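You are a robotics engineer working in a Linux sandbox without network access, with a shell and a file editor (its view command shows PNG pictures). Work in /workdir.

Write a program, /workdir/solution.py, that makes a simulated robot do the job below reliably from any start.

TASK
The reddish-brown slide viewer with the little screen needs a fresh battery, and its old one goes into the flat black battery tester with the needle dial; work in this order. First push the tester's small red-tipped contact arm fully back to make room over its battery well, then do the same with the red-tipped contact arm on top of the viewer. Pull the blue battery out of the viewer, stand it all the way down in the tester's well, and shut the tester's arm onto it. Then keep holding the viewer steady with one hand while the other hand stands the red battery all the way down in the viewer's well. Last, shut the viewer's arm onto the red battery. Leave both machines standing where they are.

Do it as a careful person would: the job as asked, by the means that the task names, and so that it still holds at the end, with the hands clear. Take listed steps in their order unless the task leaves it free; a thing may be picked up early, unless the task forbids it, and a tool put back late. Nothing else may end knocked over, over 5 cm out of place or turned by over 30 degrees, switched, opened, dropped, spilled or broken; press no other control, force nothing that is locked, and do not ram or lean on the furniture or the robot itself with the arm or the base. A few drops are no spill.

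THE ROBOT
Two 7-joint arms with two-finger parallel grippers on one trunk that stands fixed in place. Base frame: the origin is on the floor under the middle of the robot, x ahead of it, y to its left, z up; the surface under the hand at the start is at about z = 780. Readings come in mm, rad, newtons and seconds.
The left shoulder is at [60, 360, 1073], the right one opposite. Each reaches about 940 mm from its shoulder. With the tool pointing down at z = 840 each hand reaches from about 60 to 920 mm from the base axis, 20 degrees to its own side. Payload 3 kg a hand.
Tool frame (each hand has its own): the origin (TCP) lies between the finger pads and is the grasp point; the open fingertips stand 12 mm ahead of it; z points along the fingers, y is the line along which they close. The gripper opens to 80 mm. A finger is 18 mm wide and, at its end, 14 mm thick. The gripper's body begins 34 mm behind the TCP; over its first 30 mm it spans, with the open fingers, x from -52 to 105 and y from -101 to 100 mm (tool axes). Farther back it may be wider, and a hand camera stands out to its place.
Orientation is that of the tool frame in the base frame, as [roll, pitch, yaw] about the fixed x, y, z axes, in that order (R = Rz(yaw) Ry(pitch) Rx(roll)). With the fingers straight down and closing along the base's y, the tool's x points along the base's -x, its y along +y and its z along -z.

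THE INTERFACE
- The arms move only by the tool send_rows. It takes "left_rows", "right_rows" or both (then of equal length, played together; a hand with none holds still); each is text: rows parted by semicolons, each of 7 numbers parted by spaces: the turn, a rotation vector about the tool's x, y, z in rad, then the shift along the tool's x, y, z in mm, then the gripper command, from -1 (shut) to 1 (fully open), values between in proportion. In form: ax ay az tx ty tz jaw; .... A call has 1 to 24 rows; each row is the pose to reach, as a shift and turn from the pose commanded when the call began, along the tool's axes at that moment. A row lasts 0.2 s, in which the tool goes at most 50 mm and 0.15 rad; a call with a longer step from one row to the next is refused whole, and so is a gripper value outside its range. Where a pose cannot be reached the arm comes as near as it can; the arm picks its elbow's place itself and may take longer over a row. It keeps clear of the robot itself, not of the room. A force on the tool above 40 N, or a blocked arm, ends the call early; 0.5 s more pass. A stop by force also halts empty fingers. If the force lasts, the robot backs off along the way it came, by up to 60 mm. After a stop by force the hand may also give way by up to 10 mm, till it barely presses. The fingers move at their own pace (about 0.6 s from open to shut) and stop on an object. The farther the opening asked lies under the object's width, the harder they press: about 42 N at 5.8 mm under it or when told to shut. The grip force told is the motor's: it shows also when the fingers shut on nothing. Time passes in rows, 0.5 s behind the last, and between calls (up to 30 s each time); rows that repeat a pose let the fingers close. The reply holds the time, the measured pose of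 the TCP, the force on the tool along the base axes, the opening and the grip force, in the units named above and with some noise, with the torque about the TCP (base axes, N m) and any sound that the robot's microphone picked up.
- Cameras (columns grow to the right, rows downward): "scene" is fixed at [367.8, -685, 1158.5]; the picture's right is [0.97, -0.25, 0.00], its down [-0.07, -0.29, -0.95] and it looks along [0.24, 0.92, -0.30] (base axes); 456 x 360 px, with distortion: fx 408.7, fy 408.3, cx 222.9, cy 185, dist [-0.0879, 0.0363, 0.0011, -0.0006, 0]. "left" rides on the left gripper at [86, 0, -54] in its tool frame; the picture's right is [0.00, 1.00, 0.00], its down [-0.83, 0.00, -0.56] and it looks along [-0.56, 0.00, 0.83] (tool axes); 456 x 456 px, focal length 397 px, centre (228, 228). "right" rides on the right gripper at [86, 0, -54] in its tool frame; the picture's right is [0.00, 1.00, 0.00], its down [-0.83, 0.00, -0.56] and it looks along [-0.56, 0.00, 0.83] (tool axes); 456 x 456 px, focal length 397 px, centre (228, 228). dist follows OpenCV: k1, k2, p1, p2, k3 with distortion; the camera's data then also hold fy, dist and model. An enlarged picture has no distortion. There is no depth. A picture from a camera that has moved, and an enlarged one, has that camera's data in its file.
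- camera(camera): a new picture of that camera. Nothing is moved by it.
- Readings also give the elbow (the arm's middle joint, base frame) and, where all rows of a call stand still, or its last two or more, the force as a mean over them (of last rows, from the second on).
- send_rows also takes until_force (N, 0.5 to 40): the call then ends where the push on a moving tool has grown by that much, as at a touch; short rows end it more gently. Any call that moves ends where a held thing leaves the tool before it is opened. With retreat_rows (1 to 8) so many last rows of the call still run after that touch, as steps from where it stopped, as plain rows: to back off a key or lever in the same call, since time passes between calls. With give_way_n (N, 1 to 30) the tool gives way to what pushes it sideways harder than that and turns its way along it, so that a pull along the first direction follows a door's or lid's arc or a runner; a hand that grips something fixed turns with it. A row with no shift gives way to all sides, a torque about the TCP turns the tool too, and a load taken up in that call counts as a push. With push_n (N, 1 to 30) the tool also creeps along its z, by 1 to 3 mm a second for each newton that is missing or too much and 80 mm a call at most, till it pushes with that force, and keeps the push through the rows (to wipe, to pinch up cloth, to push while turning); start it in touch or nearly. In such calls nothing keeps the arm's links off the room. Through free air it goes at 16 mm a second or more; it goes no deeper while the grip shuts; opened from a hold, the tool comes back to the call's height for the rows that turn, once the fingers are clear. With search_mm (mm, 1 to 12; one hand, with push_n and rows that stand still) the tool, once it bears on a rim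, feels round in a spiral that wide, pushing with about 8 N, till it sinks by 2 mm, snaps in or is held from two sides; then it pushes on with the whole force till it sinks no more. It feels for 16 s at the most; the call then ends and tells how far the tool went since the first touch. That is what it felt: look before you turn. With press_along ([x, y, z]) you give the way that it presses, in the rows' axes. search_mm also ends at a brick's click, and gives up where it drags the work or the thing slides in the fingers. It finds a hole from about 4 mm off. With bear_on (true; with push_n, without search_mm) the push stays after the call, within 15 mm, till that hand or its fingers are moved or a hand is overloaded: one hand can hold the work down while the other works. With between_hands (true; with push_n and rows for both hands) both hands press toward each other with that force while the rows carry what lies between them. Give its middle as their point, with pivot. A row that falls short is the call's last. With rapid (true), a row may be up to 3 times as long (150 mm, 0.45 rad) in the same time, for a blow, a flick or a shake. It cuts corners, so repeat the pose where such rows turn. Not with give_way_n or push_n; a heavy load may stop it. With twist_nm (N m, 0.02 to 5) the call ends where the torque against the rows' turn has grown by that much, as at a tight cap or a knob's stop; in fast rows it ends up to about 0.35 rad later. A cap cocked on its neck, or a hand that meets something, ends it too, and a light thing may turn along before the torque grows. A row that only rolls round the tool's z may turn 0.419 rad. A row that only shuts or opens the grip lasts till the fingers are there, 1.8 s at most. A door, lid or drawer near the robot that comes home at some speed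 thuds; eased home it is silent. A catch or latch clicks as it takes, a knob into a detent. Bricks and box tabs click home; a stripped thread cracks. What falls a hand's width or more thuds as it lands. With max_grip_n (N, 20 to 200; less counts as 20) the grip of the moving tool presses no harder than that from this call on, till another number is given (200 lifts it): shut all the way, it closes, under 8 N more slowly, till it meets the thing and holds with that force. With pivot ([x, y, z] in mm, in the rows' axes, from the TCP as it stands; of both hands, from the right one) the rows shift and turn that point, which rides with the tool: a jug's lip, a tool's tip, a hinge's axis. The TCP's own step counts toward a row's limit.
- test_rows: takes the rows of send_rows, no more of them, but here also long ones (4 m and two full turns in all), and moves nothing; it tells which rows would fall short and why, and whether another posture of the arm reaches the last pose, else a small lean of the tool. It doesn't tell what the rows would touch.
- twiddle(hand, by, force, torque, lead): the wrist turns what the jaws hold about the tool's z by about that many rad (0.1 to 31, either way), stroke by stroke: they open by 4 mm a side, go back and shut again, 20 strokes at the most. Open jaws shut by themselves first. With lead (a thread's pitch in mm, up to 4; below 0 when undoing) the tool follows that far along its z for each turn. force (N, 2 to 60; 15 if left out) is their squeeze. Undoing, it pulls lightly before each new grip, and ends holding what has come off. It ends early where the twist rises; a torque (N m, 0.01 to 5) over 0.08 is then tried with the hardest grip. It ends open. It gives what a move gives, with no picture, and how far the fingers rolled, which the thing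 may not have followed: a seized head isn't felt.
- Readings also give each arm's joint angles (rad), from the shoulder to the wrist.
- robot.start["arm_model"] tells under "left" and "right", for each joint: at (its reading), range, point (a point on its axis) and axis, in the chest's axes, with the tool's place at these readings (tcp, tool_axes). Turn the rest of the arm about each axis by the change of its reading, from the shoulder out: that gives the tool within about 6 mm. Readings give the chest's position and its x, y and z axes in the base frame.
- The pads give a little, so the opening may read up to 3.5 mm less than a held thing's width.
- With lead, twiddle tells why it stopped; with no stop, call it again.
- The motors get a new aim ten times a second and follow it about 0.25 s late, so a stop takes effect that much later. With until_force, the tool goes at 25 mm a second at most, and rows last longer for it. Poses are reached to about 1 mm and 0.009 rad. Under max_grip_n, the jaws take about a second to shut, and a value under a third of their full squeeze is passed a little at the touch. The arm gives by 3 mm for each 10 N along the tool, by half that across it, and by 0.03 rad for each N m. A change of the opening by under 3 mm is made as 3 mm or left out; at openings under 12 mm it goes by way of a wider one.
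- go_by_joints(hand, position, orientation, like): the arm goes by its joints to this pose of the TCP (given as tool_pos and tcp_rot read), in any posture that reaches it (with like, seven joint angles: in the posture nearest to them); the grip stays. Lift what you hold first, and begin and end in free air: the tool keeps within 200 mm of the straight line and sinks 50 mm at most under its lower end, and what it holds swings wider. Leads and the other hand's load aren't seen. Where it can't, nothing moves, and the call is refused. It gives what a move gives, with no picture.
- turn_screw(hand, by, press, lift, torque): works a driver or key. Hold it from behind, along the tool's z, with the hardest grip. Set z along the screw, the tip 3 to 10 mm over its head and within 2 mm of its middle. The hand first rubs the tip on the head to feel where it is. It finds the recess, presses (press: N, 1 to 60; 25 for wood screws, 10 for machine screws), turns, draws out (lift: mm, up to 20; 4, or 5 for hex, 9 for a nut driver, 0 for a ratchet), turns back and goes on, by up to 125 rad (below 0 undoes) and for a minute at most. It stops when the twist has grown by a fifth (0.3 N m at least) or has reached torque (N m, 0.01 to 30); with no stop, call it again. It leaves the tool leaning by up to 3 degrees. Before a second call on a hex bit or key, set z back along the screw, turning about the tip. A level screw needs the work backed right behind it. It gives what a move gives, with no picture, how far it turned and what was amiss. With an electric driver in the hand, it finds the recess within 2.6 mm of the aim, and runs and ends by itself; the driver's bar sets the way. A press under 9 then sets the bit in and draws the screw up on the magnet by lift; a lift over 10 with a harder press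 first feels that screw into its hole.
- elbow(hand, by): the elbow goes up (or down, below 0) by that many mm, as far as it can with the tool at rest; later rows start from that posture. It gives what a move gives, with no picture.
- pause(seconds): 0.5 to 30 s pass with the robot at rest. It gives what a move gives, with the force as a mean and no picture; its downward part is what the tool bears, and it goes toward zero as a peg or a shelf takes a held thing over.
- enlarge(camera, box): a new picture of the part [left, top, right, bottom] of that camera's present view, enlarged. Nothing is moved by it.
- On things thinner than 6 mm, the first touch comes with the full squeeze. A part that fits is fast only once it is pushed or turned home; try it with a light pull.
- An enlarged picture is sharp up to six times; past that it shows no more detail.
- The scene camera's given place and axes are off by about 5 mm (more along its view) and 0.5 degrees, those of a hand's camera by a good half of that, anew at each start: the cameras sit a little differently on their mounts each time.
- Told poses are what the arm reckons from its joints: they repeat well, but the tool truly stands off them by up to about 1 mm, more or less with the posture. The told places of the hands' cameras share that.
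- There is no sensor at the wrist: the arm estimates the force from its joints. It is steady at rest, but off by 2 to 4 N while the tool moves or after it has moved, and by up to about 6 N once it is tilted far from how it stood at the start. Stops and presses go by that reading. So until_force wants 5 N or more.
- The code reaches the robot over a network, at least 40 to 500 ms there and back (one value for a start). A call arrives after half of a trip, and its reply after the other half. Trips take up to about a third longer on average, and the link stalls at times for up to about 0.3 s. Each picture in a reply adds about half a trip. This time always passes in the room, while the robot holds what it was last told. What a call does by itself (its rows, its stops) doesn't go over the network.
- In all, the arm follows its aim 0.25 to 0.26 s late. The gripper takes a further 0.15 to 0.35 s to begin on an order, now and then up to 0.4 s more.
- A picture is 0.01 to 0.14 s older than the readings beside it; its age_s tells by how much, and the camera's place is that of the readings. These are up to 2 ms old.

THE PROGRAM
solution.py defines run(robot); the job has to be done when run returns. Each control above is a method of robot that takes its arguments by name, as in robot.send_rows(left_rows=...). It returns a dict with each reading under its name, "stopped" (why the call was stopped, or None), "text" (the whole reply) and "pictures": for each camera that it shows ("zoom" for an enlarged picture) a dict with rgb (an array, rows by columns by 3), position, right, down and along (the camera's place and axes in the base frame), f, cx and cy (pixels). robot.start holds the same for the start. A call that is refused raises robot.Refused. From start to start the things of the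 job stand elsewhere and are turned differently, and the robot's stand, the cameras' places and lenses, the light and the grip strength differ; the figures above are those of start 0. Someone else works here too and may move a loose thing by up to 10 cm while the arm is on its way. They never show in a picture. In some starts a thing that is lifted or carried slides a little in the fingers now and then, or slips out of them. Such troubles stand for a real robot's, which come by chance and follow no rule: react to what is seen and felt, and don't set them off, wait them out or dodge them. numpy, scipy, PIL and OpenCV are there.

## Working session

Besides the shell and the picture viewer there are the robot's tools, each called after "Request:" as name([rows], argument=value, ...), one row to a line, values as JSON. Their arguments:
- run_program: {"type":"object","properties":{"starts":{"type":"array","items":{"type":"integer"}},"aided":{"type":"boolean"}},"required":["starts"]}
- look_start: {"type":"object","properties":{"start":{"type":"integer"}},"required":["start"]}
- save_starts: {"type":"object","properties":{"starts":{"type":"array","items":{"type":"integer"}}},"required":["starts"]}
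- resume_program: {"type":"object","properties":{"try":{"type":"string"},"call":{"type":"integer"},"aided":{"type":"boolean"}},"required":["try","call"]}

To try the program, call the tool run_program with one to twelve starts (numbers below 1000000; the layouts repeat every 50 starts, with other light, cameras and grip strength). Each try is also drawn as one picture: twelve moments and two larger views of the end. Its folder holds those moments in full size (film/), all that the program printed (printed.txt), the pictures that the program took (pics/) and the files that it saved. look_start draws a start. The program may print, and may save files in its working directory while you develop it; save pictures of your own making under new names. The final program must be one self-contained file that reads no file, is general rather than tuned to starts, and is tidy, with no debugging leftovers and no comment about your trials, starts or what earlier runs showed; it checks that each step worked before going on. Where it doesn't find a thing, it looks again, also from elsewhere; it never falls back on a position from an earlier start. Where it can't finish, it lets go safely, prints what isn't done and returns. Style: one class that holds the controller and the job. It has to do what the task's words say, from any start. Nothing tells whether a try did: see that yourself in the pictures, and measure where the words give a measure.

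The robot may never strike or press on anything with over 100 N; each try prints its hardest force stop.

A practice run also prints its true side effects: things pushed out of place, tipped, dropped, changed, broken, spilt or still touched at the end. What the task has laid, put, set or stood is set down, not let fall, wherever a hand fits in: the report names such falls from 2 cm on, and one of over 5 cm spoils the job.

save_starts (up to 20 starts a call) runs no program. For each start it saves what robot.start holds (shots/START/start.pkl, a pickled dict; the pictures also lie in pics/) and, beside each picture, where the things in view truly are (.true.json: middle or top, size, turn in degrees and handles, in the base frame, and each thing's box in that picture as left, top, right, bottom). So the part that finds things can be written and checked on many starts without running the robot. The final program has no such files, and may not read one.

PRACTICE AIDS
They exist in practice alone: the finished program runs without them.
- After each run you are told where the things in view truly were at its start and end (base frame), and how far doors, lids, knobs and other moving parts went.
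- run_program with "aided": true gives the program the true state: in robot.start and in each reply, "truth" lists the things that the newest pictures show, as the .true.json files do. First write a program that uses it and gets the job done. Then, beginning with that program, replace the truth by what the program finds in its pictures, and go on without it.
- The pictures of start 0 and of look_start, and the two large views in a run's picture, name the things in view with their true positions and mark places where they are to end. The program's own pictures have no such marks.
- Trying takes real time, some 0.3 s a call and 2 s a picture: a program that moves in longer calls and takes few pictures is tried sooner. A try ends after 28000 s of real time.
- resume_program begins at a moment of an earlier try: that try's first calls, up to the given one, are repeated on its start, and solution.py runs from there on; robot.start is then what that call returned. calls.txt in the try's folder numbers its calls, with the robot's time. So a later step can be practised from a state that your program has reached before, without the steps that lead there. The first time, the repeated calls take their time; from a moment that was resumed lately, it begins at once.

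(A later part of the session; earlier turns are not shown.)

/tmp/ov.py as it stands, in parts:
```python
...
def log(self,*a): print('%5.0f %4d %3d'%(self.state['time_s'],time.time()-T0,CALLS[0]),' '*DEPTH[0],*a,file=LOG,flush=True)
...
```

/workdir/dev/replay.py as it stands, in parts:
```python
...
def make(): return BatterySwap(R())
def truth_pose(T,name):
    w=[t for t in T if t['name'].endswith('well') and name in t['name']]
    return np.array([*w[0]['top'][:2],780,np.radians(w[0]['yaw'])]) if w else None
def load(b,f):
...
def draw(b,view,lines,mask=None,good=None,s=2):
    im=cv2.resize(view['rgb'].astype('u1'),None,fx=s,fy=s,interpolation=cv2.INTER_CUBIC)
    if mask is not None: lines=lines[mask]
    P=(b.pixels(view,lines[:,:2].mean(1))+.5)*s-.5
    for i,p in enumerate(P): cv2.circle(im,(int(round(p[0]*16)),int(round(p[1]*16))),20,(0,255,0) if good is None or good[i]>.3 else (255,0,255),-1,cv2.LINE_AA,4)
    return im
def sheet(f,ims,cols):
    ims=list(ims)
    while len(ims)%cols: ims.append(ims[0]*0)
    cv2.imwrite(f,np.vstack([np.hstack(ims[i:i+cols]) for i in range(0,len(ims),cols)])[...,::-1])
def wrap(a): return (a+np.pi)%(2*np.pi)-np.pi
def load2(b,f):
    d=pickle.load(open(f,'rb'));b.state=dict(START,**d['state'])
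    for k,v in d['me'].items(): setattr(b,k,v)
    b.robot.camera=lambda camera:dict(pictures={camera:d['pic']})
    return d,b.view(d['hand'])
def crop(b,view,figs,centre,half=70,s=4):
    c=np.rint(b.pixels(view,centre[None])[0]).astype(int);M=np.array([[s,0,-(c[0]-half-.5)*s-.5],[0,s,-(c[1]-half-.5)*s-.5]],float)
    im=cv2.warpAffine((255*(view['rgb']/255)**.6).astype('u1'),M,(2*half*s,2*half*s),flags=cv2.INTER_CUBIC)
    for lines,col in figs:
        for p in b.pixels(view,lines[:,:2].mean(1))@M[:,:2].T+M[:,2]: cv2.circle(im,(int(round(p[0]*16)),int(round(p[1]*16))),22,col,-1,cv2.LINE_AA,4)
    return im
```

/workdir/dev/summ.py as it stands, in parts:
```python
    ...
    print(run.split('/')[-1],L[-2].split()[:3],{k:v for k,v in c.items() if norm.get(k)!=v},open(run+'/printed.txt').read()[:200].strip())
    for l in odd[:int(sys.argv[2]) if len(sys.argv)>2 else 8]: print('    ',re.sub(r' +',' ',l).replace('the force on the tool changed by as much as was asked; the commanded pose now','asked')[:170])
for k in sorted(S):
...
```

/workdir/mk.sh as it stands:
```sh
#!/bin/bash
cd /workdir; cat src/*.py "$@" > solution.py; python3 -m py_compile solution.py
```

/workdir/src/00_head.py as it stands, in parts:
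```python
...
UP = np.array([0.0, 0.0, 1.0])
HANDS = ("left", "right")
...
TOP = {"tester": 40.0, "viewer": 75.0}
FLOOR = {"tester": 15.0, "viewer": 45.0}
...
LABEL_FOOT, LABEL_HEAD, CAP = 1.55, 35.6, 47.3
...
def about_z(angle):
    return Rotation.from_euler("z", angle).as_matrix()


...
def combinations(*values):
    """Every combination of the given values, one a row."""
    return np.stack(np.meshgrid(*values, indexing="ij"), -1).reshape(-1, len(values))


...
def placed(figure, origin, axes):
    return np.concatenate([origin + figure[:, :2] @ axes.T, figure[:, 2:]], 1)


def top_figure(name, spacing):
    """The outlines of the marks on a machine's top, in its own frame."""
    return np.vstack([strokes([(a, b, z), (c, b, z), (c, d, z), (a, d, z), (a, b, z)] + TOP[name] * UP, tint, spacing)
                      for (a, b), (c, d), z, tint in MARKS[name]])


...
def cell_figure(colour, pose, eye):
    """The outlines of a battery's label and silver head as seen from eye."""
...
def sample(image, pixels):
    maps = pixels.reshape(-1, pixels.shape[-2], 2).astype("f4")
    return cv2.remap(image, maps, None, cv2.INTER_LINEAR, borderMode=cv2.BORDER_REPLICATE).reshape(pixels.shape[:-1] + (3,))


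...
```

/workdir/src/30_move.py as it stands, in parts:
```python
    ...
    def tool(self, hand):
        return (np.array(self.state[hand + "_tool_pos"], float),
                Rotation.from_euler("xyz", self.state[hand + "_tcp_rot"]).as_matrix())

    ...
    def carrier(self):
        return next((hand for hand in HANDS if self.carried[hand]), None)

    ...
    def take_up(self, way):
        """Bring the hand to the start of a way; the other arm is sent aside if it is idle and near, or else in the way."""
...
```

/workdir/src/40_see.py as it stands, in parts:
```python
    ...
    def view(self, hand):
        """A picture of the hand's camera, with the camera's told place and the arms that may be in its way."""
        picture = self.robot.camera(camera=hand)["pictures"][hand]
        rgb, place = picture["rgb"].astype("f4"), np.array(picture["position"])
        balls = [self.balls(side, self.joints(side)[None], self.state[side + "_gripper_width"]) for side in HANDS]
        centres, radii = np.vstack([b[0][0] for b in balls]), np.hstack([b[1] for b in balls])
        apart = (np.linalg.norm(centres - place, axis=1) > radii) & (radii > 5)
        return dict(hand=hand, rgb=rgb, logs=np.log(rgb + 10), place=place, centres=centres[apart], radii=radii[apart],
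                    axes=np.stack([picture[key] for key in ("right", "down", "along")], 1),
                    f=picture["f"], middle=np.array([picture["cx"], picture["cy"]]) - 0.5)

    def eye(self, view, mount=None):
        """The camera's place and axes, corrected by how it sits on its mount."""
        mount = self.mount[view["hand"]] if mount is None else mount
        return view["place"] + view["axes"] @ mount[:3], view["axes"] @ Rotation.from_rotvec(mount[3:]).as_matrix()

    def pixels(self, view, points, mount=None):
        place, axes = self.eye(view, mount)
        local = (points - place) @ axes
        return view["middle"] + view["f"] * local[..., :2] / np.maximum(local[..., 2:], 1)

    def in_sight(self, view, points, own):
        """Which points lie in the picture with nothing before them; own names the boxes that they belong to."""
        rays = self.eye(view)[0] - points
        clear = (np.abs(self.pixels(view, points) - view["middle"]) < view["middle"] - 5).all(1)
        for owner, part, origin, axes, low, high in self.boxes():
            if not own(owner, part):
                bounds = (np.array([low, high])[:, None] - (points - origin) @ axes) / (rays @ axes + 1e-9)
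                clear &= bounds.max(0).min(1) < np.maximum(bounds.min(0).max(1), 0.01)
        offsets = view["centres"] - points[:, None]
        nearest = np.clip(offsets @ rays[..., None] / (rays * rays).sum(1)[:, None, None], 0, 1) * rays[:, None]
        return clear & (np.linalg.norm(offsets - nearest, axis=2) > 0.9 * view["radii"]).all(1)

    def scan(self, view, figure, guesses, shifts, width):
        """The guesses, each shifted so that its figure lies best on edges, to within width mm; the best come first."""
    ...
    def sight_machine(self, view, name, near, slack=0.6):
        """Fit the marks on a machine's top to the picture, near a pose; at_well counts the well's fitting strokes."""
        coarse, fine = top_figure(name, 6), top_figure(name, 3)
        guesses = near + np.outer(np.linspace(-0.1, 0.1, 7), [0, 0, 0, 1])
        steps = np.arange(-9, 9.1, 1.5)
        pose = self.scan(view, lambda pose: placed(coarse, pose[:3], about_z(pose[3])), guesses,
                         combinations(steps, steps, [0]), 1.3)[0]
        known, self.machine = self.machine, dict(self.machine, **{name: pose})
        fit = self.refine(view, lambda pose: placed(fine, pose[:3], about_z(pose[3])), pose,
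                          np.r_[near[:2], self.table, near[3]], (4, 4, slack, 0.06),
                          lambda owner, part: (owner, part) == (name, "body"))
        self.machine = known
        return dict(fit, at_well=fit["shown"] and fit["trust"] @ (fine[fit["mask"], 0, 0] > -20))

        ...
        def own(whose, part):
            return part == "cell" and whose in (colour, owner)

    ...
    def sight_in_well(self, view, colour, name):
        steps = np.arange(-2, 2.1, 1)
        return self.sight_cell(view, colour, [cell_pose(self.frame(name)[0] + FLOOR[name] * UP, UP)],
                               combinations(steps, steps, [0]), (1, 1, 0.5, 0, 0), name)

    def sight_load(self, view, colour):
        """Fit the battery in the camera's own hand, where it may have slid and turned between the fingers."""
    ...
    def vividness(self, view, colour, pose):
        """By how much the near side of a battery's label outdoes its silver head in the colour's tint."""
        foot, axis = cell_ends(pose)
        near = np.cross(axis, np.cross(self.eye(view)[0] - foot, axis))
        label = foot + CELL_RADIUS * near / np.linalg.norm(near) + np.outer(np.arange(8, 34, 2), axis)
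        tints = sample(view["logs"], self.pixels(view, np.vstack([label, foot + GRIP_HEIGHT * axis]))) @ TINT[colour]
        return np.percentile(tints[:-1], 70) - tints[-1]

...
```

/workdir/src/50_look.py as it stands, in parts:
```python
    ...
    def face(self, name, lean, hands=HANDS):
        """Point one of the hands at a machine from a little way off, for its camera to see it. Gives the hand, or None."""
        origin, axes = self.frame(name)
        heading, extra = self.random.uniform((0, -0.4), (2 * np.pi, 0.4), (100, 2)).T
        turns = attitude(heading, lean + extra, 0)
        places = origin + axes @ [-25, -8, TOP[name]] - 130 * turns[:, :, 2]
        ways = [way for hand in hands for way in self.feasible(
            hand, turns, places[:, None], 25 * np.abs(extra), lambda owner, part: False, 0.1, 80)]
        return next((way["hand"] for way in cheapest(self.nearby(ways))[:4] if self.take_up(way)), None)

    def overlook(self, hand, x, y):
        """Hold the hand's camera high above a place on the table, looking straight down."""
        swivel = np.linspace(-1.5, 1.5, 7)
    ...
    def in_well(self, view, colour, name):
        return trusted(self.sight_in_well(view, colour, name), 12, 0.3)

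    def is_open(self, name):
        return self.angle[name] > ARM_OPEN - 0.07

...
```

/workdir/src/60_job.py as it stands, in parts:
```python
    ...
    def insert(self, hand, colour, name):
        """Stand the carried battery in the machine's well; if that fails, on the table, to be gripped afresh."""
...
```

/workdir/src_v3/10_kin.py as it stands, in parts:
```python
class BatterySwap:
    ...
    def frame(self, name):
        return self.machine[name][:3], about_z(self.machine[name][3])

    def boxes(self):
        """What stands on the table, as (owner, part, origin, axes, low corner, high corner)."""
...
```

```bash
cd /workdir && awk '$1>=186 && $1<=345' runs/022_start53/log.txt | sed 's/the force on the tool changed by as much as was asked; the commanded pose now//' | cut -c1-165 | sed 's/  */ /g'
```

```text
 186 368 102 = sight_loose #28 red [625.8 -23.7 805.0 0.000 0.000] -> fit(68 0.75 [625.6 -22.5 804.9 0.000 0.000]) ERR -0.4 0.5 -0.1 tilt 0.0 TRUE 0
 189 374 104 = sight_loose #29 red [625.6 -22.5 804.9 0.000 0.000] -> fit(68 0.81 [625.6 -22.5 804.6 0.000 0.000]) ERR -0.4 0.5 -0.4 tilt 0.0 TRUE 0
 192 377 106 = sight_loose #30 red [625.6 -22.5 804.6 0.000 0.000] -> fit(68 0.72 [625.2 -22.2 804.8 0.000 0.000]) ERR -0.8 0.8 -0.2 tilt 0.0 TRUE 0
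 196 384 108 = grasp right [625.2 -22.2 804.8 0.000 0.000] 910.49 -> None w 24.8
 196 384 108 > insert right red viewer
 196 384 108 = pair_up viewer _ -> (way(right c3 lean0.15 g[0.148 3.142]), way(left c6 lean1.02)) 
 197 387 109 STOP _h2 stopped (right hand): the held thing left the tool; the commanded pose is now the measured one short [-11.7 -104.9 28.0] F [-2.4, 0.1, -0.8
 197 387 109 LOST right
 202 393 111 > hold way(left c6 lean1.02)
 210 404 115 STOP hold stopped in row 10 (left hand): l short [-0.356 -0.301 -4.836] F [2.1, -1.0, 3.8]
 212 408 116 < hold way(left c6 lean1.02) -> True 
 212 408 116 > lower right red viewer
 212 409 117 = sight_machine #32 viewer fit(94 0.93 [620.6 -176.4 779.8 -3.150]) ERR -0.4 0.6 -0.2 yaw -0.5
 212 409 117 < lower right red viewer -> False 
 212 409 117 < insert right red viewer -> False 
 212 409 117 > find_cell red
 214 411 118 SHORT rise [2.200 0.600 7.2] F [0.0, -0.9, 1.1]
 214 412 119 = sight_in_well #33 red viewer -> fit(35 0.00 [618.6 -175.4 849.8 0.000 0.000]) ERR -17.4 -160.4 56.8 tilt 0.0 TRUE 90
 214 413 119 = seek_cell #33 red -> fit(0 0.00 [612.5 -169.5 793.0 5.236 1.571]) ERR -23.5 -154.5 0.0 tilt 90.0 TRUE 90
 214 415 120 = sight_in_well #34 red viewer -> fit(24 0.17 [618.7 -174.9 849.7 0.000 0.000]) ERR -17.3 -159.9 56.7 tilt 0.0 TRUE 90
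 214 416 120 = seek_cell #34 red -> fit(54 0.15 [627.9 -137.0 879.8 0.000 0.000]) ERR -8.1 -122.0 86.8 tilt 0.0 TRUE 90
 218 420 121 = face viewer 0.20 -> right 
 218 421 122 = sight_in_well #35 red viewer -> fit(22 0.34 [619.0 -177.7 849.7 0.000 0.000]) ERR -17.0 -162.7 56.7 tilt 0.0 TRUE 90
 218 421 122 > pull viewer viewer
 218 422 122 = pair_up viewer _ -> (way(right c1 lean0.15 g[0.150 3.142]), way(left c6 lean1.02)) 
 218 422 122 > hold way(left c6 lean1.02)
 225 431 126 STOP hold stopped in row 10 (left hand): l short [-0.572 -0.091 -4.729] F [1.2, -0.9, 2.0]
 226 434 127 < hold way(left c6 lean1.02) -> True 
 229 442 130 = sight_machine #37 viewer fit(52 0.94 [620.6 -176.6 779.9 -3.150]) ERR -0.4 0.4 -0.1 yaw -0.5
 236 456 134 = grasp right [620.6 -176.6 849.9 0.000 0.000] 955.30 -> None w 0.0
 236 456 134 > find_cell red
 238 459 135 SHORT rise [1.500 0.000 9.0] F [3.6, -1.3, 0.7]
 238 460 136 = sight_in_well #38 red viewer -> fit(35 0.08 [622.6 -174.6 849.9 0.000 0.000]) ERR -13.4 -159.6 56.9 tilt 0.0 TRUE 90
 238 461 136 = seek_cell #38 red -> fit(0 0.00 [578.5 -161.0 793.0 1.676 1.571]) ERR -57.5 -146.0 0.0 tilt 90.0 TRUE 90
 238 463 137 = sight_in_well #39 red viewer -> fit(26 0.38 [618.5 -175.9 849.7 0.000 0.000]) ERR -17.5 -160.9 56.7 tilt 0.0 TRUE 90
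 238 463 137 > pull viewer viewer
 238 463 137 = pair_up viewer _ -> (way(right c2 lean0.15 g[0.150 3.142]), way(left c6 lean1.04)) 
 238 463 137 > hold way(left c6 lean1.04)
 248 475 142 STOP hold stopped in row 10 (left hand): l short [-0.563 -0.153 -4.635] F [-0.6, -1.9, 2.6]
 249 479 143 < hold way(left c6 lean1.04) -> True 
 253 488 146 = sight_machine #41 viewer fit(56 0.95 [620.7 -176.5 779.8 -3.150]) ERR -0.3 0.5 -0.2 yaw -0.5
 260 502 150 = grasp right [620.7 -176.5 849.8 0.000 0.000] 955.36 -> None w 0.0
 260 502 150 > find_cell red
 262 505 151 SHORT rise [1.600 0.100 9.6] F [1.6, -0.5, -0.3]
 262 505 152 = sight_in_well #42 red viewer -> fit(35 0.00 [621.8 -174.6 849.8 0.000 0.000]) ERR -14.2 -159.6 56.8 tilt 0.0 TRUE 90
 262 506 152 = seek_cell #42 red -> fit(0 0.00 [524.0 -209.0 793.0 5.445 1.571]) ERR -112.0 -194.0 0.0 tilt 90.0 TRUE 90
 262 509 153 = sight_in_well #43 red viewer -> fit(27 0.24 [619.0 -175.6 849.6 0.000 0.000]) ERR -17.0 -160.6 56.6 tilt 0.0 TRUE 90
 262 510 153 = seek_cell #43 red -> fit(52 0.23 [610.6 -182.8 867.7 3.123 1.571]) ERR -25.4 -167.8 74.7 tilt 90.0 TRUE 90
 267 515 154 = face viewer 0.20 -> right 
 267 516 155 = sight_in_well #44 red viewer -> fit(16 0.21 [622.1 -179.2 849.6 0.000 0.000]) ERR -13.9 -164.2 56.6 tilt 0.0 TRUE 90
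 267 518 155 = seek_cell #44 red -> fit(53 0.27 [625.4 -176.0 868.2 -0.013 1.571]) ERR -10.6 -161.0 75.2 tilt 90.0 TRUE 90
 272 524 156 = overlook right 590 -190 -> True 
 272 524 157 = sight_in_well #45 red viewer -> fit(26 0.25 [619.1 -175.5 849.8 0.000 0.000]) ERR -16.9 -160.5 56.8 tilt 0.0 TRUE 90
 272 526 157 = seek_cell #45 red -> fit(56 0.47 [615.8 -131.8 868.2 1.595 1.571]) ERR -20.2 -116.8 75.2 tilt 90.0 TRUE 90
 282 538 159 = overlook left 590 140 -> True 
 282 538 160 = sight_in_well #46 red viewer -> fit(0 0.00 [620.7 -178.5 849.8 0.000 0.000]) ERR -15.3 -163.5 56.8 tilt 0.0 TRUE 90
 282 540 160 = seek_cell #46 red -> fit(55 0.76 [634.2 -12.0 792.6 1.424 1.571]) ERR -1.8 3.0 -0.4 tilt 90.0 TRUE 90
 282 540 160 > pick red viewer
 291 552 163 = sight_loose #47 red [634.2 -12.0 792.6 1.424 1.571] -> fit(63 0.74 [636.0 -14.2 792.1 1.410 1.571]) ERR 0.0 0.8 -0.9 tilt 90.0 TRUE 90
 294 556 165 = sight_loose #48 red [636.0 -14.2 792.1 1.410 1.571] -> fit(65 0.79 [635.6 -14.3 791.4 1.410 1.571]) ERR -0.4 0.7 -1.6 tilt 90.0 TRUE 90
 296 560 167 = sight_loose #49 red [635.6 -14.3 791.4 1.410 1.571] -> fit(67 0.78 [635.4 -14.3 791.1 1.413 1.571]) ERR -0.6 0.7 -1.9 tilt 90.0 TRUE 90
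 300 567 169 = grasp left [635.4 -14.3 791.1 1.413 1.571] 881.59 -> None w 24.8
 300 567 169 > insert left red viewer
 300 567 169 = pair_up viewer _ -> (way(left c12 lean0.71 g[0.712 0.000]), way(right c8 lean1.14)) 
 306 579 171 > hold way(right c8 lean1.14)
 310 586 173 = sight_machine #50 viewer fit(80 0.80 [620.1 -173.5 780.2 -3.150]) ERR -0.9 3.5 0.2 yaw -0.5
 314 593 175 STOP hold stopped in row 10 (right hand): short [-0.785 -0.380 -5.209] F [-2.4, -2.0, 2.2]
 315 596 176 < hold way(right c8 lean1.14) -> True 
 316 598 177 > lower left red viewer
 316 599 178 = sight_machine #51 viewer fit(76 0.92 [620.3 -176.7 779.4 -3.159]) ERR -0.7 0.3 -0.6 yaw -1.0
 316 599 178 = sight_load #51 red -> fit(59 0.75 [618.9 -175.6 934.9 -1.583 0.002]) ERR -1.1 -0.6 -0.1 tilt 0.1 TRUE 1
 320 609 180 = sight_load #52 red -> fit(50 0.83 [620.0 -176.5 885.6 -1.583 0.002]) ERR -1.0 0.5 -0.4 tilt 0.1 TRUE 1
 324 618 181 STOP lower stopped in row 14 (left hand): l short [0.634 -0.760 -6.130] F [2.2, -2.9, 1.8]
 327 625 183 = release left 38.00 952.88 -> None 
 327 625 183 < lower left red viewer -> True 
 327 625 184 = sight_machine #53 viewer fit(53 0.92 [620.6 -176.3 779.8 -3.159]) ERR -0.4 0.7 -0.2 yaw -1.0
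 327 625 184 = sight_in_well #53 red viewer -> fit(38 0.81 [620.2 -175.9 850.1 0.000 0.000]) ERR -0.8 0.1 0.1 tilt 0.0 TRUE 0
 327 625 184 < insert left red viewer -> True 
 327 625 184 > swing viewer False
 327 626 184 = pair_up viewer _ -> (way(right c1 lean0.08), way(left c7 lean0.96)) 
 330 630 185 SHORT rise [1.000 -0.800 6.600] F [-1.7, -2.1, -1.0]
 330 630 185 > hold way(left c7 lean0.96)
 342 644 192 STOP hold stopped in row 10 (left hand): l short [-0.603 0.142 -4.780] F [0.6, -0.3, 1.8]
 343 647 193 < hold way(left c7 lean0.96) -> True 
```

```bash
cd /workdir && cat > dev/t_inwell.py <<'EOF'
from replay import *
import re
rows=[]
for f in sorted(sum([glob.glob(f'/workdir/runs/{a}*/*_{t}.pkl') for a in sys.argv[1:] for t in('insert','looks','check_arm','pull','lower')],[])):
    b=make()
    try: d,v=load2(b,f)
    except KeyError: continue
    if not all(m.any() for m in b.mount.values()): continue
    for name in b.machine:
        if not b.is_open(name): continue
        p=truth_pose(d['truth'],name)
        if p is None or d['tag']=='lower' and any(b.carried.values()): continue
        inside=[t for t in d['truth'] if t['name']=='battery' and np.hypot(*(t['centre'][:2]-p[:2]))<5 and t['centre'][2]<780+FLOOR[name]+28]
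        first=not any('_pick.pkl' in g and g<f for g in glob.glob(f.rsplit('/',1)[0]+'/*.pkl'))
        for c in ('red','blue'):
            if inside and c!=('blue' if name=='tester' or first else 'red'): continue
            if c=='red' and name=='tester': continue
            fit=b.sight_in_well(v,c,name)
            if fit['shown']<8: continue
            foot=fit['pose'][:3]-25*UP
            ring=foot+np.array([(8*np.cos(a),8*np.sin(a),CAP) for a in np.linspace(0,6.28,16)])
            top=sample(v['logs'],b.pixels(v,ring))
            body=sample(v['logs'],b.pixels(v,b.frame(name)[0]+np.array([(x,y,TOP[name]) for x in(-40,-20,0,15) for y in(-30,-38)])@b.frame(name)[1].T))
            rows.append((name[0],c[0],int(bool(inside)),round(fit['share'],2),round(fit['shown']),round(float(np.median(top[:,2])-np.median(body[:,2])),2),round(float(b.vividness(v,c,fit['pose'])),2),f.split('/')[-2][-3:]+'/'+f.split('/')[-1][:2]+d['tag'][:3]))
pickle.dump(rows,open('/tmp/inwell_%s.pkl'%sys.argv[1],'wb'))
EOF
./mk.sh; export OMP_NUM_THREADS=1; cd dev; (python3 t_inwell.py 014 013 & python3 t_inwell.py 022; wait); python3 - <<'EOF'
import pickle,numpy as np
R=pickle.load(open('/tmp/inwell_014.pkl','rb'))+pickle.load(open('/tmp/inwell_022.pkl','rb'))
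for k in sorted({r[:3] for r in R}):
    G=[r for r in R if r[:3]==k];a=np.array([r[3:7] for r in G])
    print(k,len(G),'share',np.percentile(a[:,0],[0,10,50,90,100]),'blue',np.percentile(a[:,2],[0,10,50,90,100]).round(2),'viv',np.percentile(a[:,3],[0,10,50,90,100]).round(2))
    print('   ',sorted([r[3:] for r in G],reverse=not k[2])[:6])
EOF
```

```text
('t', 'b', 0) 32 share [0.    0.001 0.045 0.149 0.29 ] blue [-1.54 -1.04 -0.69 -0.29  1.14] viv [-0.13 -0.05  0.08  0.33  1.39]
    [(np.float64(0.29), 33, 1.14, 0.11, 't68/32loo'), (np.float64(0.21), 18, -0.89, 0.17, '112/15che'), (np.float64(0.17), 36, -0.93, 0.07, 'rt0/15che'), (np.float64(0.15), 19, -0.37, 0.07, 't68/16che'), (np.float64(0.14), 35, -0.9, 0.12, 't73/13che'), (np.float64(0.11), 42, 0.18, -0.0, 't68/33loo')]
('t', 'b', 1) 27 share [0.5  0.54 0.62 0.73 0.75] blue [0.38 0.44 0.62 0.85 0.89] viv [-0.97 -0.66  0.02  0.34  0.96]
    [(np.float64(0.5), 35, 0.69, -0.03, 't76/24ins'), (np.float64(0.51), 42, 0.63, -0.97, 't10/24ins'), (np.float64(0.54), 36, 0.75, 0.32, '112/23ins'), (np.float64(0.54), 38, 0.67, 0.11, 't67/29ins'), (np.float64(0.56), 39, 0.59, 0.09, 't65/23ins'), (np.float64(0.56), 40, 0.84, 0.17, 't55/34ins')]
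('v', 'b', 0) 29 share [0.    0.036 0.17  0.282 0.38 ] blue [-2.02 -1.61 -0.48  0.27  0.47] viv [-0.62 -0.39  0.13  0.63  0.92]
    [(np.float64(0.38), 27, -1.15, 0.03, 't53/45loo'), (np.float64(0.33), 23, -0.52, 0.63, 't53/32low'), (np.float64(0.29), 32, -1.55, 0.63, 't77/40loo'), (np.float64(0.28), 23, -0.47, 0.59, 't53/43loo'), (np.float64(0.28), 23, -0.48, 0.33, 't53/39loo'), (np.float64(0.28), 23, -0.57, 0.51, 't53/37pul')]
('v', 'b', 1) 60 share [0.13  0.339 0.565 0.801 0.84 ] blue [-0.15  0.09  0.52  0.81  1.03] viv [-0.63 -0.58 -0.13  0.13  0.76]
    [(np.float64(0.13), 18, 0.46, -0.02, 't77/19che'), (np.float64(0.15), 33, 0.41, -0.01, 't64/18che'), (np.float64(0.19), 18, 0.09, -0.61, 't71/19che'), (np.float64(0.22), 37, -0.15, 0.76, 't55/18che'), (np.float64(0.23), 34, 0.25, -0.16, '112/20pul'), (np.float64(0.33), 32, 0.53, 0.13, 't10/19che')]
('v', 'r', 0) 29 share [0.    0.046 0.22  0.292 0.38 ] blue [-1.96 -1.58 -0.59  0.27  0.39] viv [-0.63 -0.48 -0.14  0.5   0.54]
    [(np.float64(0.38), 26, -0.41, -0.46, 't53/39loo'), (np.float64(0.36), 26, -0.61, -0.43, 't53/37pul'), (np.float64(0.34), 22, -0.54, -0.27, 't53/35loo'), (np.float64(0.28), 35, -1.67, -0.43, 't77/42loo'), (np.float64(0.27), 33, -0.0, 0.17, 'rt0/27che'), (np.float64(0.26), 24, -0.75, -0.55, 't53/32low')]
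('v', 'r', 1) 34 share [0.    0.38  0.72  0.814 0.94 ] blue [-0.65  0.06  0.54  0.84  1.68] viv [-0.45 -0.04  0.26  0.73  0.83]
    [(np.float64(0.0), 24, 0.02, -0.07, 't85/48loo'), (np.float64(0.0), 32, -0.65, -0.31, 't85/49loo'), (np.float64(0.05), 31, -0.17, -0.03, 't85/54loo'), (np.float64(0.32), 25, 0.47, 0.22, 't79/32ins'), (np.float64(0.52), 29, 0.7, 0.52, 't64/38loo'), (np.float64(0.57), 35, 0.59, 0.46, 't64/36loo')]
```

```bash
cd /workdir && export OMP_NUM_THREADS=1 && grep -h "viewer fit([0-9]* 0.45" runs/022_start53/log.txt; grep -h -B3 -A6 "137 0.28" runs/022_start67/log.txt | cut -c1-150; cat > /tmp/t1.py <<'EOF'
import sys;sys.path.insert(0,'/workdir/dev')
from replay import *
ims=[]
def g(s,n): return glob.glob(f'/workdir/runs/022_start{s}/{n:02d}_*.pkl')[0]
b=make();d,v=load2(b,g(79,32));fit=b.sight_in_well(v,'red','viewer');print(fit['shown'],fit['share']);L=cell_figure('red',fit['pose'],b.eye(v)[0])[fit['mask']]
ims.append(crop(b,v,[(L[fit['trust']>.3],(0,255,0)),(L[fit['trust']<=.3],(255,0,255))],fit['pose'][:3]+15*UP,57))
b=make();d,v=load2(b,g(76,22));fit=b.sight_load(v,'blue');print(fit['shown'],fit['share']);L=cell_figure('blue',fit['pose'],b.eye(v)[0])[fit['mask']]
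ims.append(crop(b,v,[(L[fit['trust']>.3],(0,255,0)),(L[fit['trust']<=.3],(255,0,255))],fit['pose'][:3],114,2))
for s,n,name in((64,35,'viewer'),(67,7,'tester')):
    b=make();d,v=load2(b,g(s,n));fit=b.sight_machine(v,name,b.machine[name],4 if s==67 else .6);p=fit['pose'];print(fit['shown'],fit['share'],b.machine[name],p)
    ims.append(draw(b,v,placed(top_figure(name,3),p[:3],about_z(p[3])),fit['mask'],fit['trust'],s=1))
sheet('/tmp/a.png',ims,2)
EOF
python3 /tmp/t1.py
```

```text
  346  653 195   = sight_machine #55 viewer fit(41 0.45 [620.6 -181.2 780.0 -3.084]) ERR -0.4 -4.2 -0.0 yaw 3.3
    8   19   5   = face tester 0 (left) -> left 
   11   24   7   = sight_machine #5 tester fit(158 0.98 [630.6 183.3 786.4 -1.571]) ERR -4.4 -6.7 6.4 yaw -0.0
   15   30   9   = sight_machine #6 tester fit(157 0.99 [631.3 196.2 786.8 -1.573]) ERR -3.7 6.2 6.8 yaw -0.1
   19   36  11   = sight_machine #7 tester fit(137 0.28 [634.0 190.2 776.1 -1.548]) ERR -1.0 0.2 -3.9 yaw 1.3
   19   36  11   > find_machines tester
   19   38  12    = seek_machine #8 tester -> fit(65 0.22 [486.2 325.6 780.2 -0.063]) ERR -148.8 135.6 0.2 yaw 86.4
   19   41  13    = seek_machine #9 tester -> fit(90 0.23 [809.8 -351.7 781.4 2.288]) ERR 174.8 -541.7 1.4 yaw -138.9
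   27   49  14    = overlook right 590 -190 -> True 
   27   51  15    = seek_machine #10 tester -> fit(44 0.41 [438.5 -342.4 778.8 1.582]) ERR -196.5 -532.4 -1.2 yaw -179.4
   30   54  16    = overlook left 590 140 -> True 
25.0 0.32
59.0 0.4116191842790938
48.0 0.5577737022753556 [ 610.15775858 -145.78459947  779.68752352   -3.00459599] [ 610.16054973 -146.91541862  779.85219983   -3.00426637]
137.0 0.2847680430246745 [626.81622681 189.86374463 780.          -1.57029987] [633.95114822 190.18489157 776.14402272  -1.54815712]
```

View /tmp/a.png

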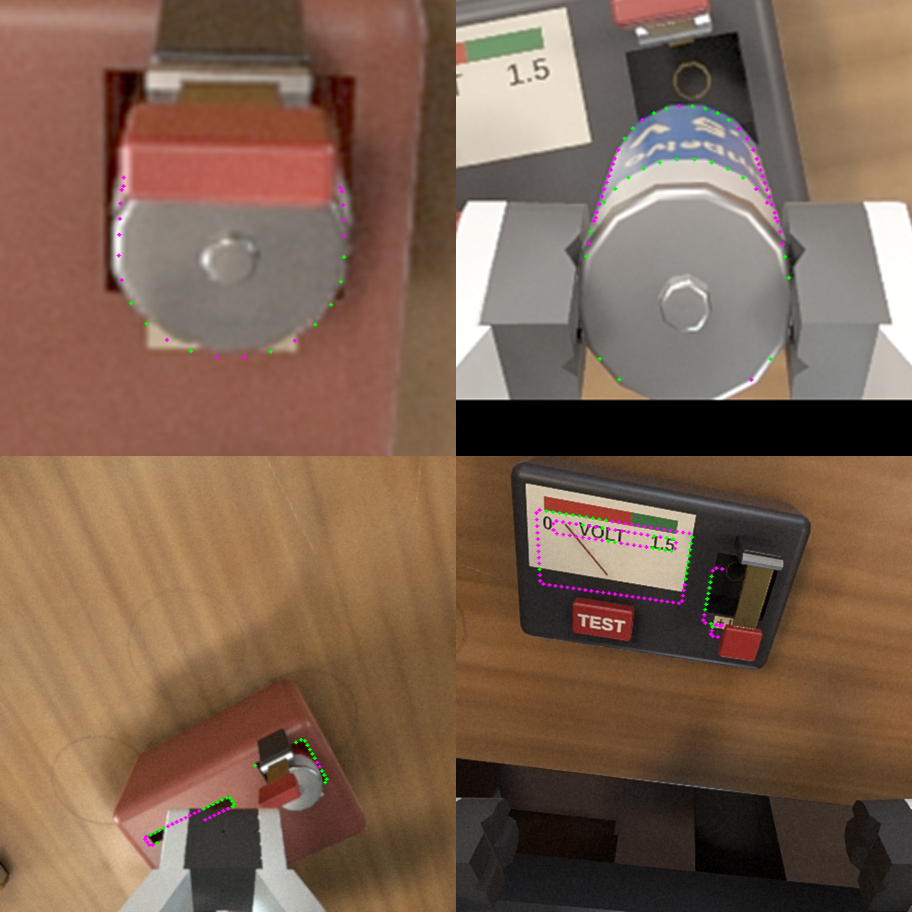

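```bash
cd /workdir && cat > dev/t_mach.py <<'EOF'
from replay import *
out={}
for f in sorted(sum([glob.glob(f'/workdir/runs/{a}*/*_{t}.pkl') for a in sys.argv[2:] for t in('calibrate','hold','swing','check_arm','pull','lower','insert')],[])):
    b=make();d,v=load2(b,f);tcp=b.tool(d['hand'])[0]+60*b.tool(d['hand'])[1][:,2]
    name=min(b.machine,key=lambda n:np.linalg.norm((b.machine[n][:3]+about_z(b.machine[n][3])@[-25,-8,0]-tcp)[:2]))
    p=truth_pose(d['truth'],name);way=b.eye(v)[0]-b.machine[name][:3]-TOP[name]*UP
    if p is None or way[2]<.45*np.linalg.norm(way) or np.linalg.norm(p[:2]-b.machine[name][:2])>20: continue
    if d['tag']=='insert': b.loaded[name]='x'
    fit=b.sight_machine(v,name,b.machine[name],4 if d['tag']=='calibrate' else .6)
    out[f]=(d['tag'],name,fit['shown'],fit['share'],np.hypot(*(fit['pose']-p)[:2]),np.degrees(wrap(fit['pose'][3]-p[3])))
pickle.dump(out,open(sys.argv[1],'wb'))
EOF
cat > dev/t_mach_show.py <<'EOF'
import sys,pickle,numpy as np
O={}
for f in sys.argv[1:]: O.update(pickle.load(open(f,'rb')))
for k in sorted({v[:2] for v in O.values()}):
    G={f:v for f,v in O.items() if v[:2]==k and v[2]>=20};a=np.array([v[2:] for v in G.values()]);n=sum(v[:2]==k for v in O.values())
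    w=min(G,key=lambda f:G[f][3])
    print('%-10s%s %3d/%3d'%(*k,len(G),n),'shown',np.percentile(a[:,0],[0,50]).round(),'share',np.percentile(a[:,1],[0,10,50]).round(2),'err',np.percentile(a[:,2],[50,90,100]).round(1),'yaw',np.percentile(abs(a[:,3]),[50,100]).round(1),w[-32:-4])
EOF
./mk.sh; export OMP_NUM_THREADS=1; cd dev; time (python3 t_mach.py /tmp/m0.pkl 014 & python3 t_mach.py /tmp/m1.pkl 022; wait); python3 t_mach_show.py /tmp/m0.pkl /tmp/m1.pkl
cd ..; python3 - <<'EOF'
def sub(f,a,b):
    s=open(f).read();assert s.count(a)==1,(f,a,s.count(a));open(f,'w').write(s.replace(a,b))
sub('src/40_see.py','''        return dict(hand=hand, rgb=rgb, logs=np.log(rgb + 10), place=place, centres=centres[apart], radii=radii[apart],
                    axes=np.stack([picture[key] for key in ("right", "down", "along")], 1),
''','''        fingers = [(*self.tool(side), (-10, y - 7, -25), (10, y + 7, 13)) for side in HANDS
                   for y in np.array([-1, 1]) * (self.state[side + "_gripper_width"] / 2 + 8)]
        return dict(hand=hand, rgb=rgb, logs=np.log(rgb + 10), place=place, centres=centres[apart], radii=radii[apart],
                    fingers=fingers, axes=np.stack([picture[key] for key in ("right", "down", "along")], 1),
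''')
sub('src/40_see.py','''        for owner, part, origin, axes, low, high in self.boxes():
            if not own(owner, part):
                bounds = (np.array([low, high])[:, None] - (points - origin) @ axes) / (rays @ axes + 1e-9)
                clear &= bounds.max(0).min(1) < np.maximum(bounds.min(0).max(1), 0.01)
''','''        for origin, axes, low, high in view["fingers"] + [box[2:] for box in self.boxes() if not own(*box[:2])]:
            bounds = (np.array([low, high])[:, None] - (points - origin) @ axes) / (rays @ axes + 1e-9)
            clear &= bounds.max(0).min(1) < np.maximum(bounds.min(0).max(1), 0.01)
''')
sub('src/40_see.py','''        steps = np.arange(-9, 9.1, 1.5)
        pose = self.scan(view, lambda pose: placed(coarse, pose[:3], about_z(pose[3])), guesses,
                         combinations(steps, steps, [0]), 1.3)[0]
''','''        stride = 1.35 + slack / 4
        pose = self.scan(view, lambda pose: placed(coarse, pose[:3], about_z(pose[3])), guesses,
                         stride * combinations(range(-6, 7), range(-6, 7), [0]), 0.85 * stride)[0]
''')
sub('src/50_look.py','name), 12, 0.3)','name), 12, 0.45)')
sub('src/60_job.py','''            self.take_up(way)
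        if way and (hold''','''            self.take_up(way)
            if not self.carrier():
                return None
        if way and (hold''')
EOF
./mk.sh;cd dev; (python3 t_mach.py /tmp/m0.pkl 014 & python3 t_mach.py /tmp/m1.pkl 022; wait); python3 t_mach_show.py /tmp/m0.pkl /tmp/m1.pkl
```

```text
calibrate tester 146/146 shown [136. 145.] share [0.28 0.96 0.99] err [2.6 5.1 8.8] yaw [0.2 1.3] 22_start67/07_left_calibrate
check_arm tester  68/ 68 shown [ 93. 116.] share [0.88 0.9  0.96] err [1.2 2.  3.1] yaw [0.3 0.9] 4_start87/13_right_check_arm
check_arm viewer  63/ 64 shown [34. 64.] share [0.66 0.84 0.92] err [1.2 2.1 2.9] yaw [0.3 0.9] 14_start87/16_left_check_arm
hold      tester  25/ 25 shown [57. 84.] share [0.8  0.84 0.89] err [1.3 2.  2.3] yaw [0.2 0.4] uns/022_start75/25_left_hold
hold      viewer  13/ 13 shown [20. 65.] share [0.79 0.8  0.88] err [1.7 2.4 3.6] yaw [0.2 1. ] ns/022_start67/25_right_hold
insert    tester  23/ 23 shown [ 67. 127.] share [0.95 0.96 0.99] err [0.7 1.4 2.2] yaw [0.3 0.7] /022_start75/24_right_insert
insert    viewer  21/ 21 shown [52. 60.] share [0.82 0.88 0.95] err [1.1 1.6 2.2] yaw [0.5 1. ] /022_start64/34_right_insert
lower     tester  73/ 73 shown [ 88. 145.] share [0.61 0.77 0.94] err [0.9 1.5 2.2] yaw [0.3 0.7] ns/022_start67/28_left_lower
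lower     viewer  59/ 59 shown [46. 90.] share [0.4  0.55 0.83] err [1.1 2.1 4. ] yaw [0.4 2. ] s/014_start68/55_right_lower
pull      viewer  27/ 27 shown [50. 57.] share [0.84 0.89 0.94] err [0.8 1.7 2.1] yaw [0.3 0.8] ns/014_start77/24_right_pull
swing     tester  48/ 48 shown [ 76. 106.] share [0.83 0.9  0.96] err [1.2 2.1 3. ] yaw [0.2 0.8] s/014_start89/13_right_swing
swing     viewer  46/ 47 shown [25. 52.] share [0.45 0.81 0.95] err [1.3 2.  4.2] yaw [0.4 3.3] s/022_start53/55_right_swing
calibrate tester 146/146 shown [134. 145.] share [0.9  0.96 0.99] err [2.6 5.1 8.8] yaw [0.2 0.6] 22_start65/07_left_calibrate
check_arm tester  68/ 68 shown [ 87. 114.] share [0.88 0.91 0.97] err [1.2 2.  3.1] yaw [0.3 0.9] 4_start78/13_right_check_arm
check_arm viewer  63/ 64 shown [23. 62.] share [0.67 0.86 0.93] err [1.2 2.  2.9] yaw [0.3 0.9] 14_start87/16_left_check_arm
hold      tester  25/ 25 shown [44. 74.] share [0.83 0.88 0.93] err [1.3 2.  2.3] yaw [0.2 0.4] uns/022_start54/22_left_hold
hold      viewer  12/ 13 shown [31. 62.] share [0.88 0.88 0.93] err [1.7 2.5 3.6] yaw [0.2 1. ] uns/022_start75/32_left_hold
insert    tester  23/ 23 shown [ 67. 127.] share [0.95 0.96 0.99] err [0.7 1.4 2.2] yaw [0.3 0.7] /022_start75/24_right_insert
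insert    viewer  21/ 21 shown [47. 60.] share [0.82 0.89 0.95] err [1.1 1.6 2.2] yaw [0.5 1. ] /022_start64/34_right_insert
lower     tester  73/ 73 shown [ 88. 145.] share [0.63 0.77 0.94] err [0.9 1.5 2.2] yaw [0.3 0.7] ns/022_start67/28_left_lower
lower     viewer  59/ 59 shown [46. 89.] share [0.42 0.54 0.83] err [1.1 2.1 3.9] yaw [0.4 2.5] s/014_start68/55_right_lower
pull      viewer  27/ 27 shown [43. 56.] share [0.84 0.9  0.94] err [0.8 1.7 2.1] yaw [0.3 0.8] ns/014_start77/24_right_pull
swing     tester  48/ 48 shown [ 62. 100.] share [0.85 0.92 0.98] err [1.2 2.1 3. ] yaw [0.2 0.7] s/014_start89/13_right_swing
swing     viewer  45/ 47 shown [24. 50.] share [0.6  0.9  0.96] err [1.3 2.  2.3] yaw [0.4 0.8] s/022_start64/35_right_swing
real	0m17.261s
user	0m30.665s
sys	0m1.010s
```

```bash
cd /workdir && grep -h -A1 "> lower" runs/022*/log.txt runs/014*/log.txt | grep sight_machine | sed -E 's/.*#[0-9]+ (viewer|tester) fit\(([0-9]+) ([0-9.]+).*/\1 \3 \2/' | sort | awk '{printf "%s %s/%s  ", substr($1,1,1),$2,$3}'; echo; grep -B3 -A14 "viewer fit(47 0.54" runs/022_start64/log.txt | cut -c1-150 | sed 's/  */ /g'; grep -c . runs/022_start76/log.txt; grep -E "> hold|pair_up" runs/022_start76/log.txt | cut -c1-150
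```

```text
t 0.76/167  t 0.81/163  t 0.82/167  t 0.82/167  t 0.83/164  t 0.83/167  t 0.85/167  t 0.86/155  t 0.86/157  t 0.86/159  t 0.86/161  t 0.86/161  t 0.86/161  t 0.86/161  t 0.87/159  t 0.87/163  t 0.87/164  t 0.87/164  t 0.90/127  t 0.91/161  t 0.93/161  t 0.93/161  t 0.94/161  t 0.96/158  t 0.98/135  t 0.98/160  t 0.98/93  t 0.99/160  v 0.57/101  v 0.58/83  v 0.59/84  v 0.63/93  v 0.67/95  v 0.73/104  v 0.73/94  v 0.80/92  v 0.81/104  v 0.81/104  v 0.82/104  v 0.82/91  v 0.83/104  v 0.84/104  v 0.84/90  v 0.84/92  v 0.84/94  v 0.85/93  v 0.85/96  v 0.88/89  v 0.88/91  v 0.89/96  v 0.89/97  v 0.90/88  v 0.90/96  v 0.91/101  v 0.92/76  v 0.93/94  
 238 463 119 < insert right red viewer -> True 
 238 463 119 > swing viewer False
 238 464 119 = pair_up viewer _ -> (way(right c0 lean0.26), way(left c0 lean1.07)) 
 242 475 122 = sight_machine #35 viewer fit(47 0.54 [610.2 -147.0 779.8 -3.003]) ERR 0.2 -1.0 -0.2 yaw -0.0
 242 475 122 > find_machines viewer
 245 478 123 SHORT rise [2.100 -0.100 7.000] F [0.3, -0.2, 2.9]
 245 480 124 = seek_machine #36 viewer -> fit(0 0.00 0) 
 245 483 125 = seek_machine #37 viewer -> fit(72 0.15 [623.6 -149.7 780.5 -1.577]) ERR 13.6 -3.7 0.5 yaw 81.6
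 251 488 126 = overlook right 590 -190 -> True 
 251 490 127 = seek_machine #38 viewer -> fit(77 0.84 [612.2 -144.8 780.2 -3.007]) ERR 2.2 1.2 0.2 yaw -0.3
 251 490 127 = pair_up viewer _ -> (way(right c1 lean0.15), way(left c5 lean1.02)) 
 251 490 127 > hold way(left c5 lean1.02)
 260 501 131 STOP hold stopped in row 10 (left hand): the force on the tool changed by as much as was asked; the commanded pose now l short [-1.4
 262 504 132 < hold way(left c5 lean1.02) -> True 
 266 514 134 = sight_machine #40 viewer fit(51 0.82 [610.2 -146.4 779.7 -3.005]) ERR 0.2 -0.4 -0.3 yaw -0.2
 273 528 136 SHORT swing [0.123 0.491 -5.558] F [-0.9, -3.2, 12.8]
 274 532 137 SHORT swing [0.508 -0.496 5.727] F [1.7, 0.0, -0.6]
 274 533 138 = sight_machine #41 viewer fit(68 0.85 [610.0 -145.7 779.8 -3.003]) ERR -0.0 0.3 -0.2 yaw -0.0
115
   52   93  25   = pair_up tester _ -> (way(right c1 lean0.65), way(left c6 lean1.07)) 
   52   93  25   > hold way(left c6 lean1.07)
   74  137  38   = pair_up viewer _ -> (way(right c1 lean0.70), way(left c6 lean0.97)) 
   77  141  39   > hold way(left c6 lean0.97)
  102  191  52   = pair_up viewer _ -> (way(right c6 lean0.60 g[0.600 3.142]), way(left c8 lean0.97)) 
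  104  196  53   > hold way(left c8 lean0.97)
  152  302  79   = pair_up tester _ -> (way(right c2 lean0.49), way(left c7 lean1.14)) 
  152  302  79   > hold way(left c7 lean1.14)
  188  371  97   = pair_up viewer _ -> (way(right c6 lean0.60 g[0.600 3.142]), way(left c8 lean1.03)) 
  203  393 106   = pair_up viewer _ -> (way(right c12 lean0.60 g[0.599 3.142]), way(left c8 lean1.06)) 
  208  402 108   > hold way(left c8 lean1.06)
  232  457 122   = pair_up viewer _ -> (way(right c1 lean0.32), way(left c8 lean1.00)) 
  235  462 123   > hold way(left c8 lean1.00)
```

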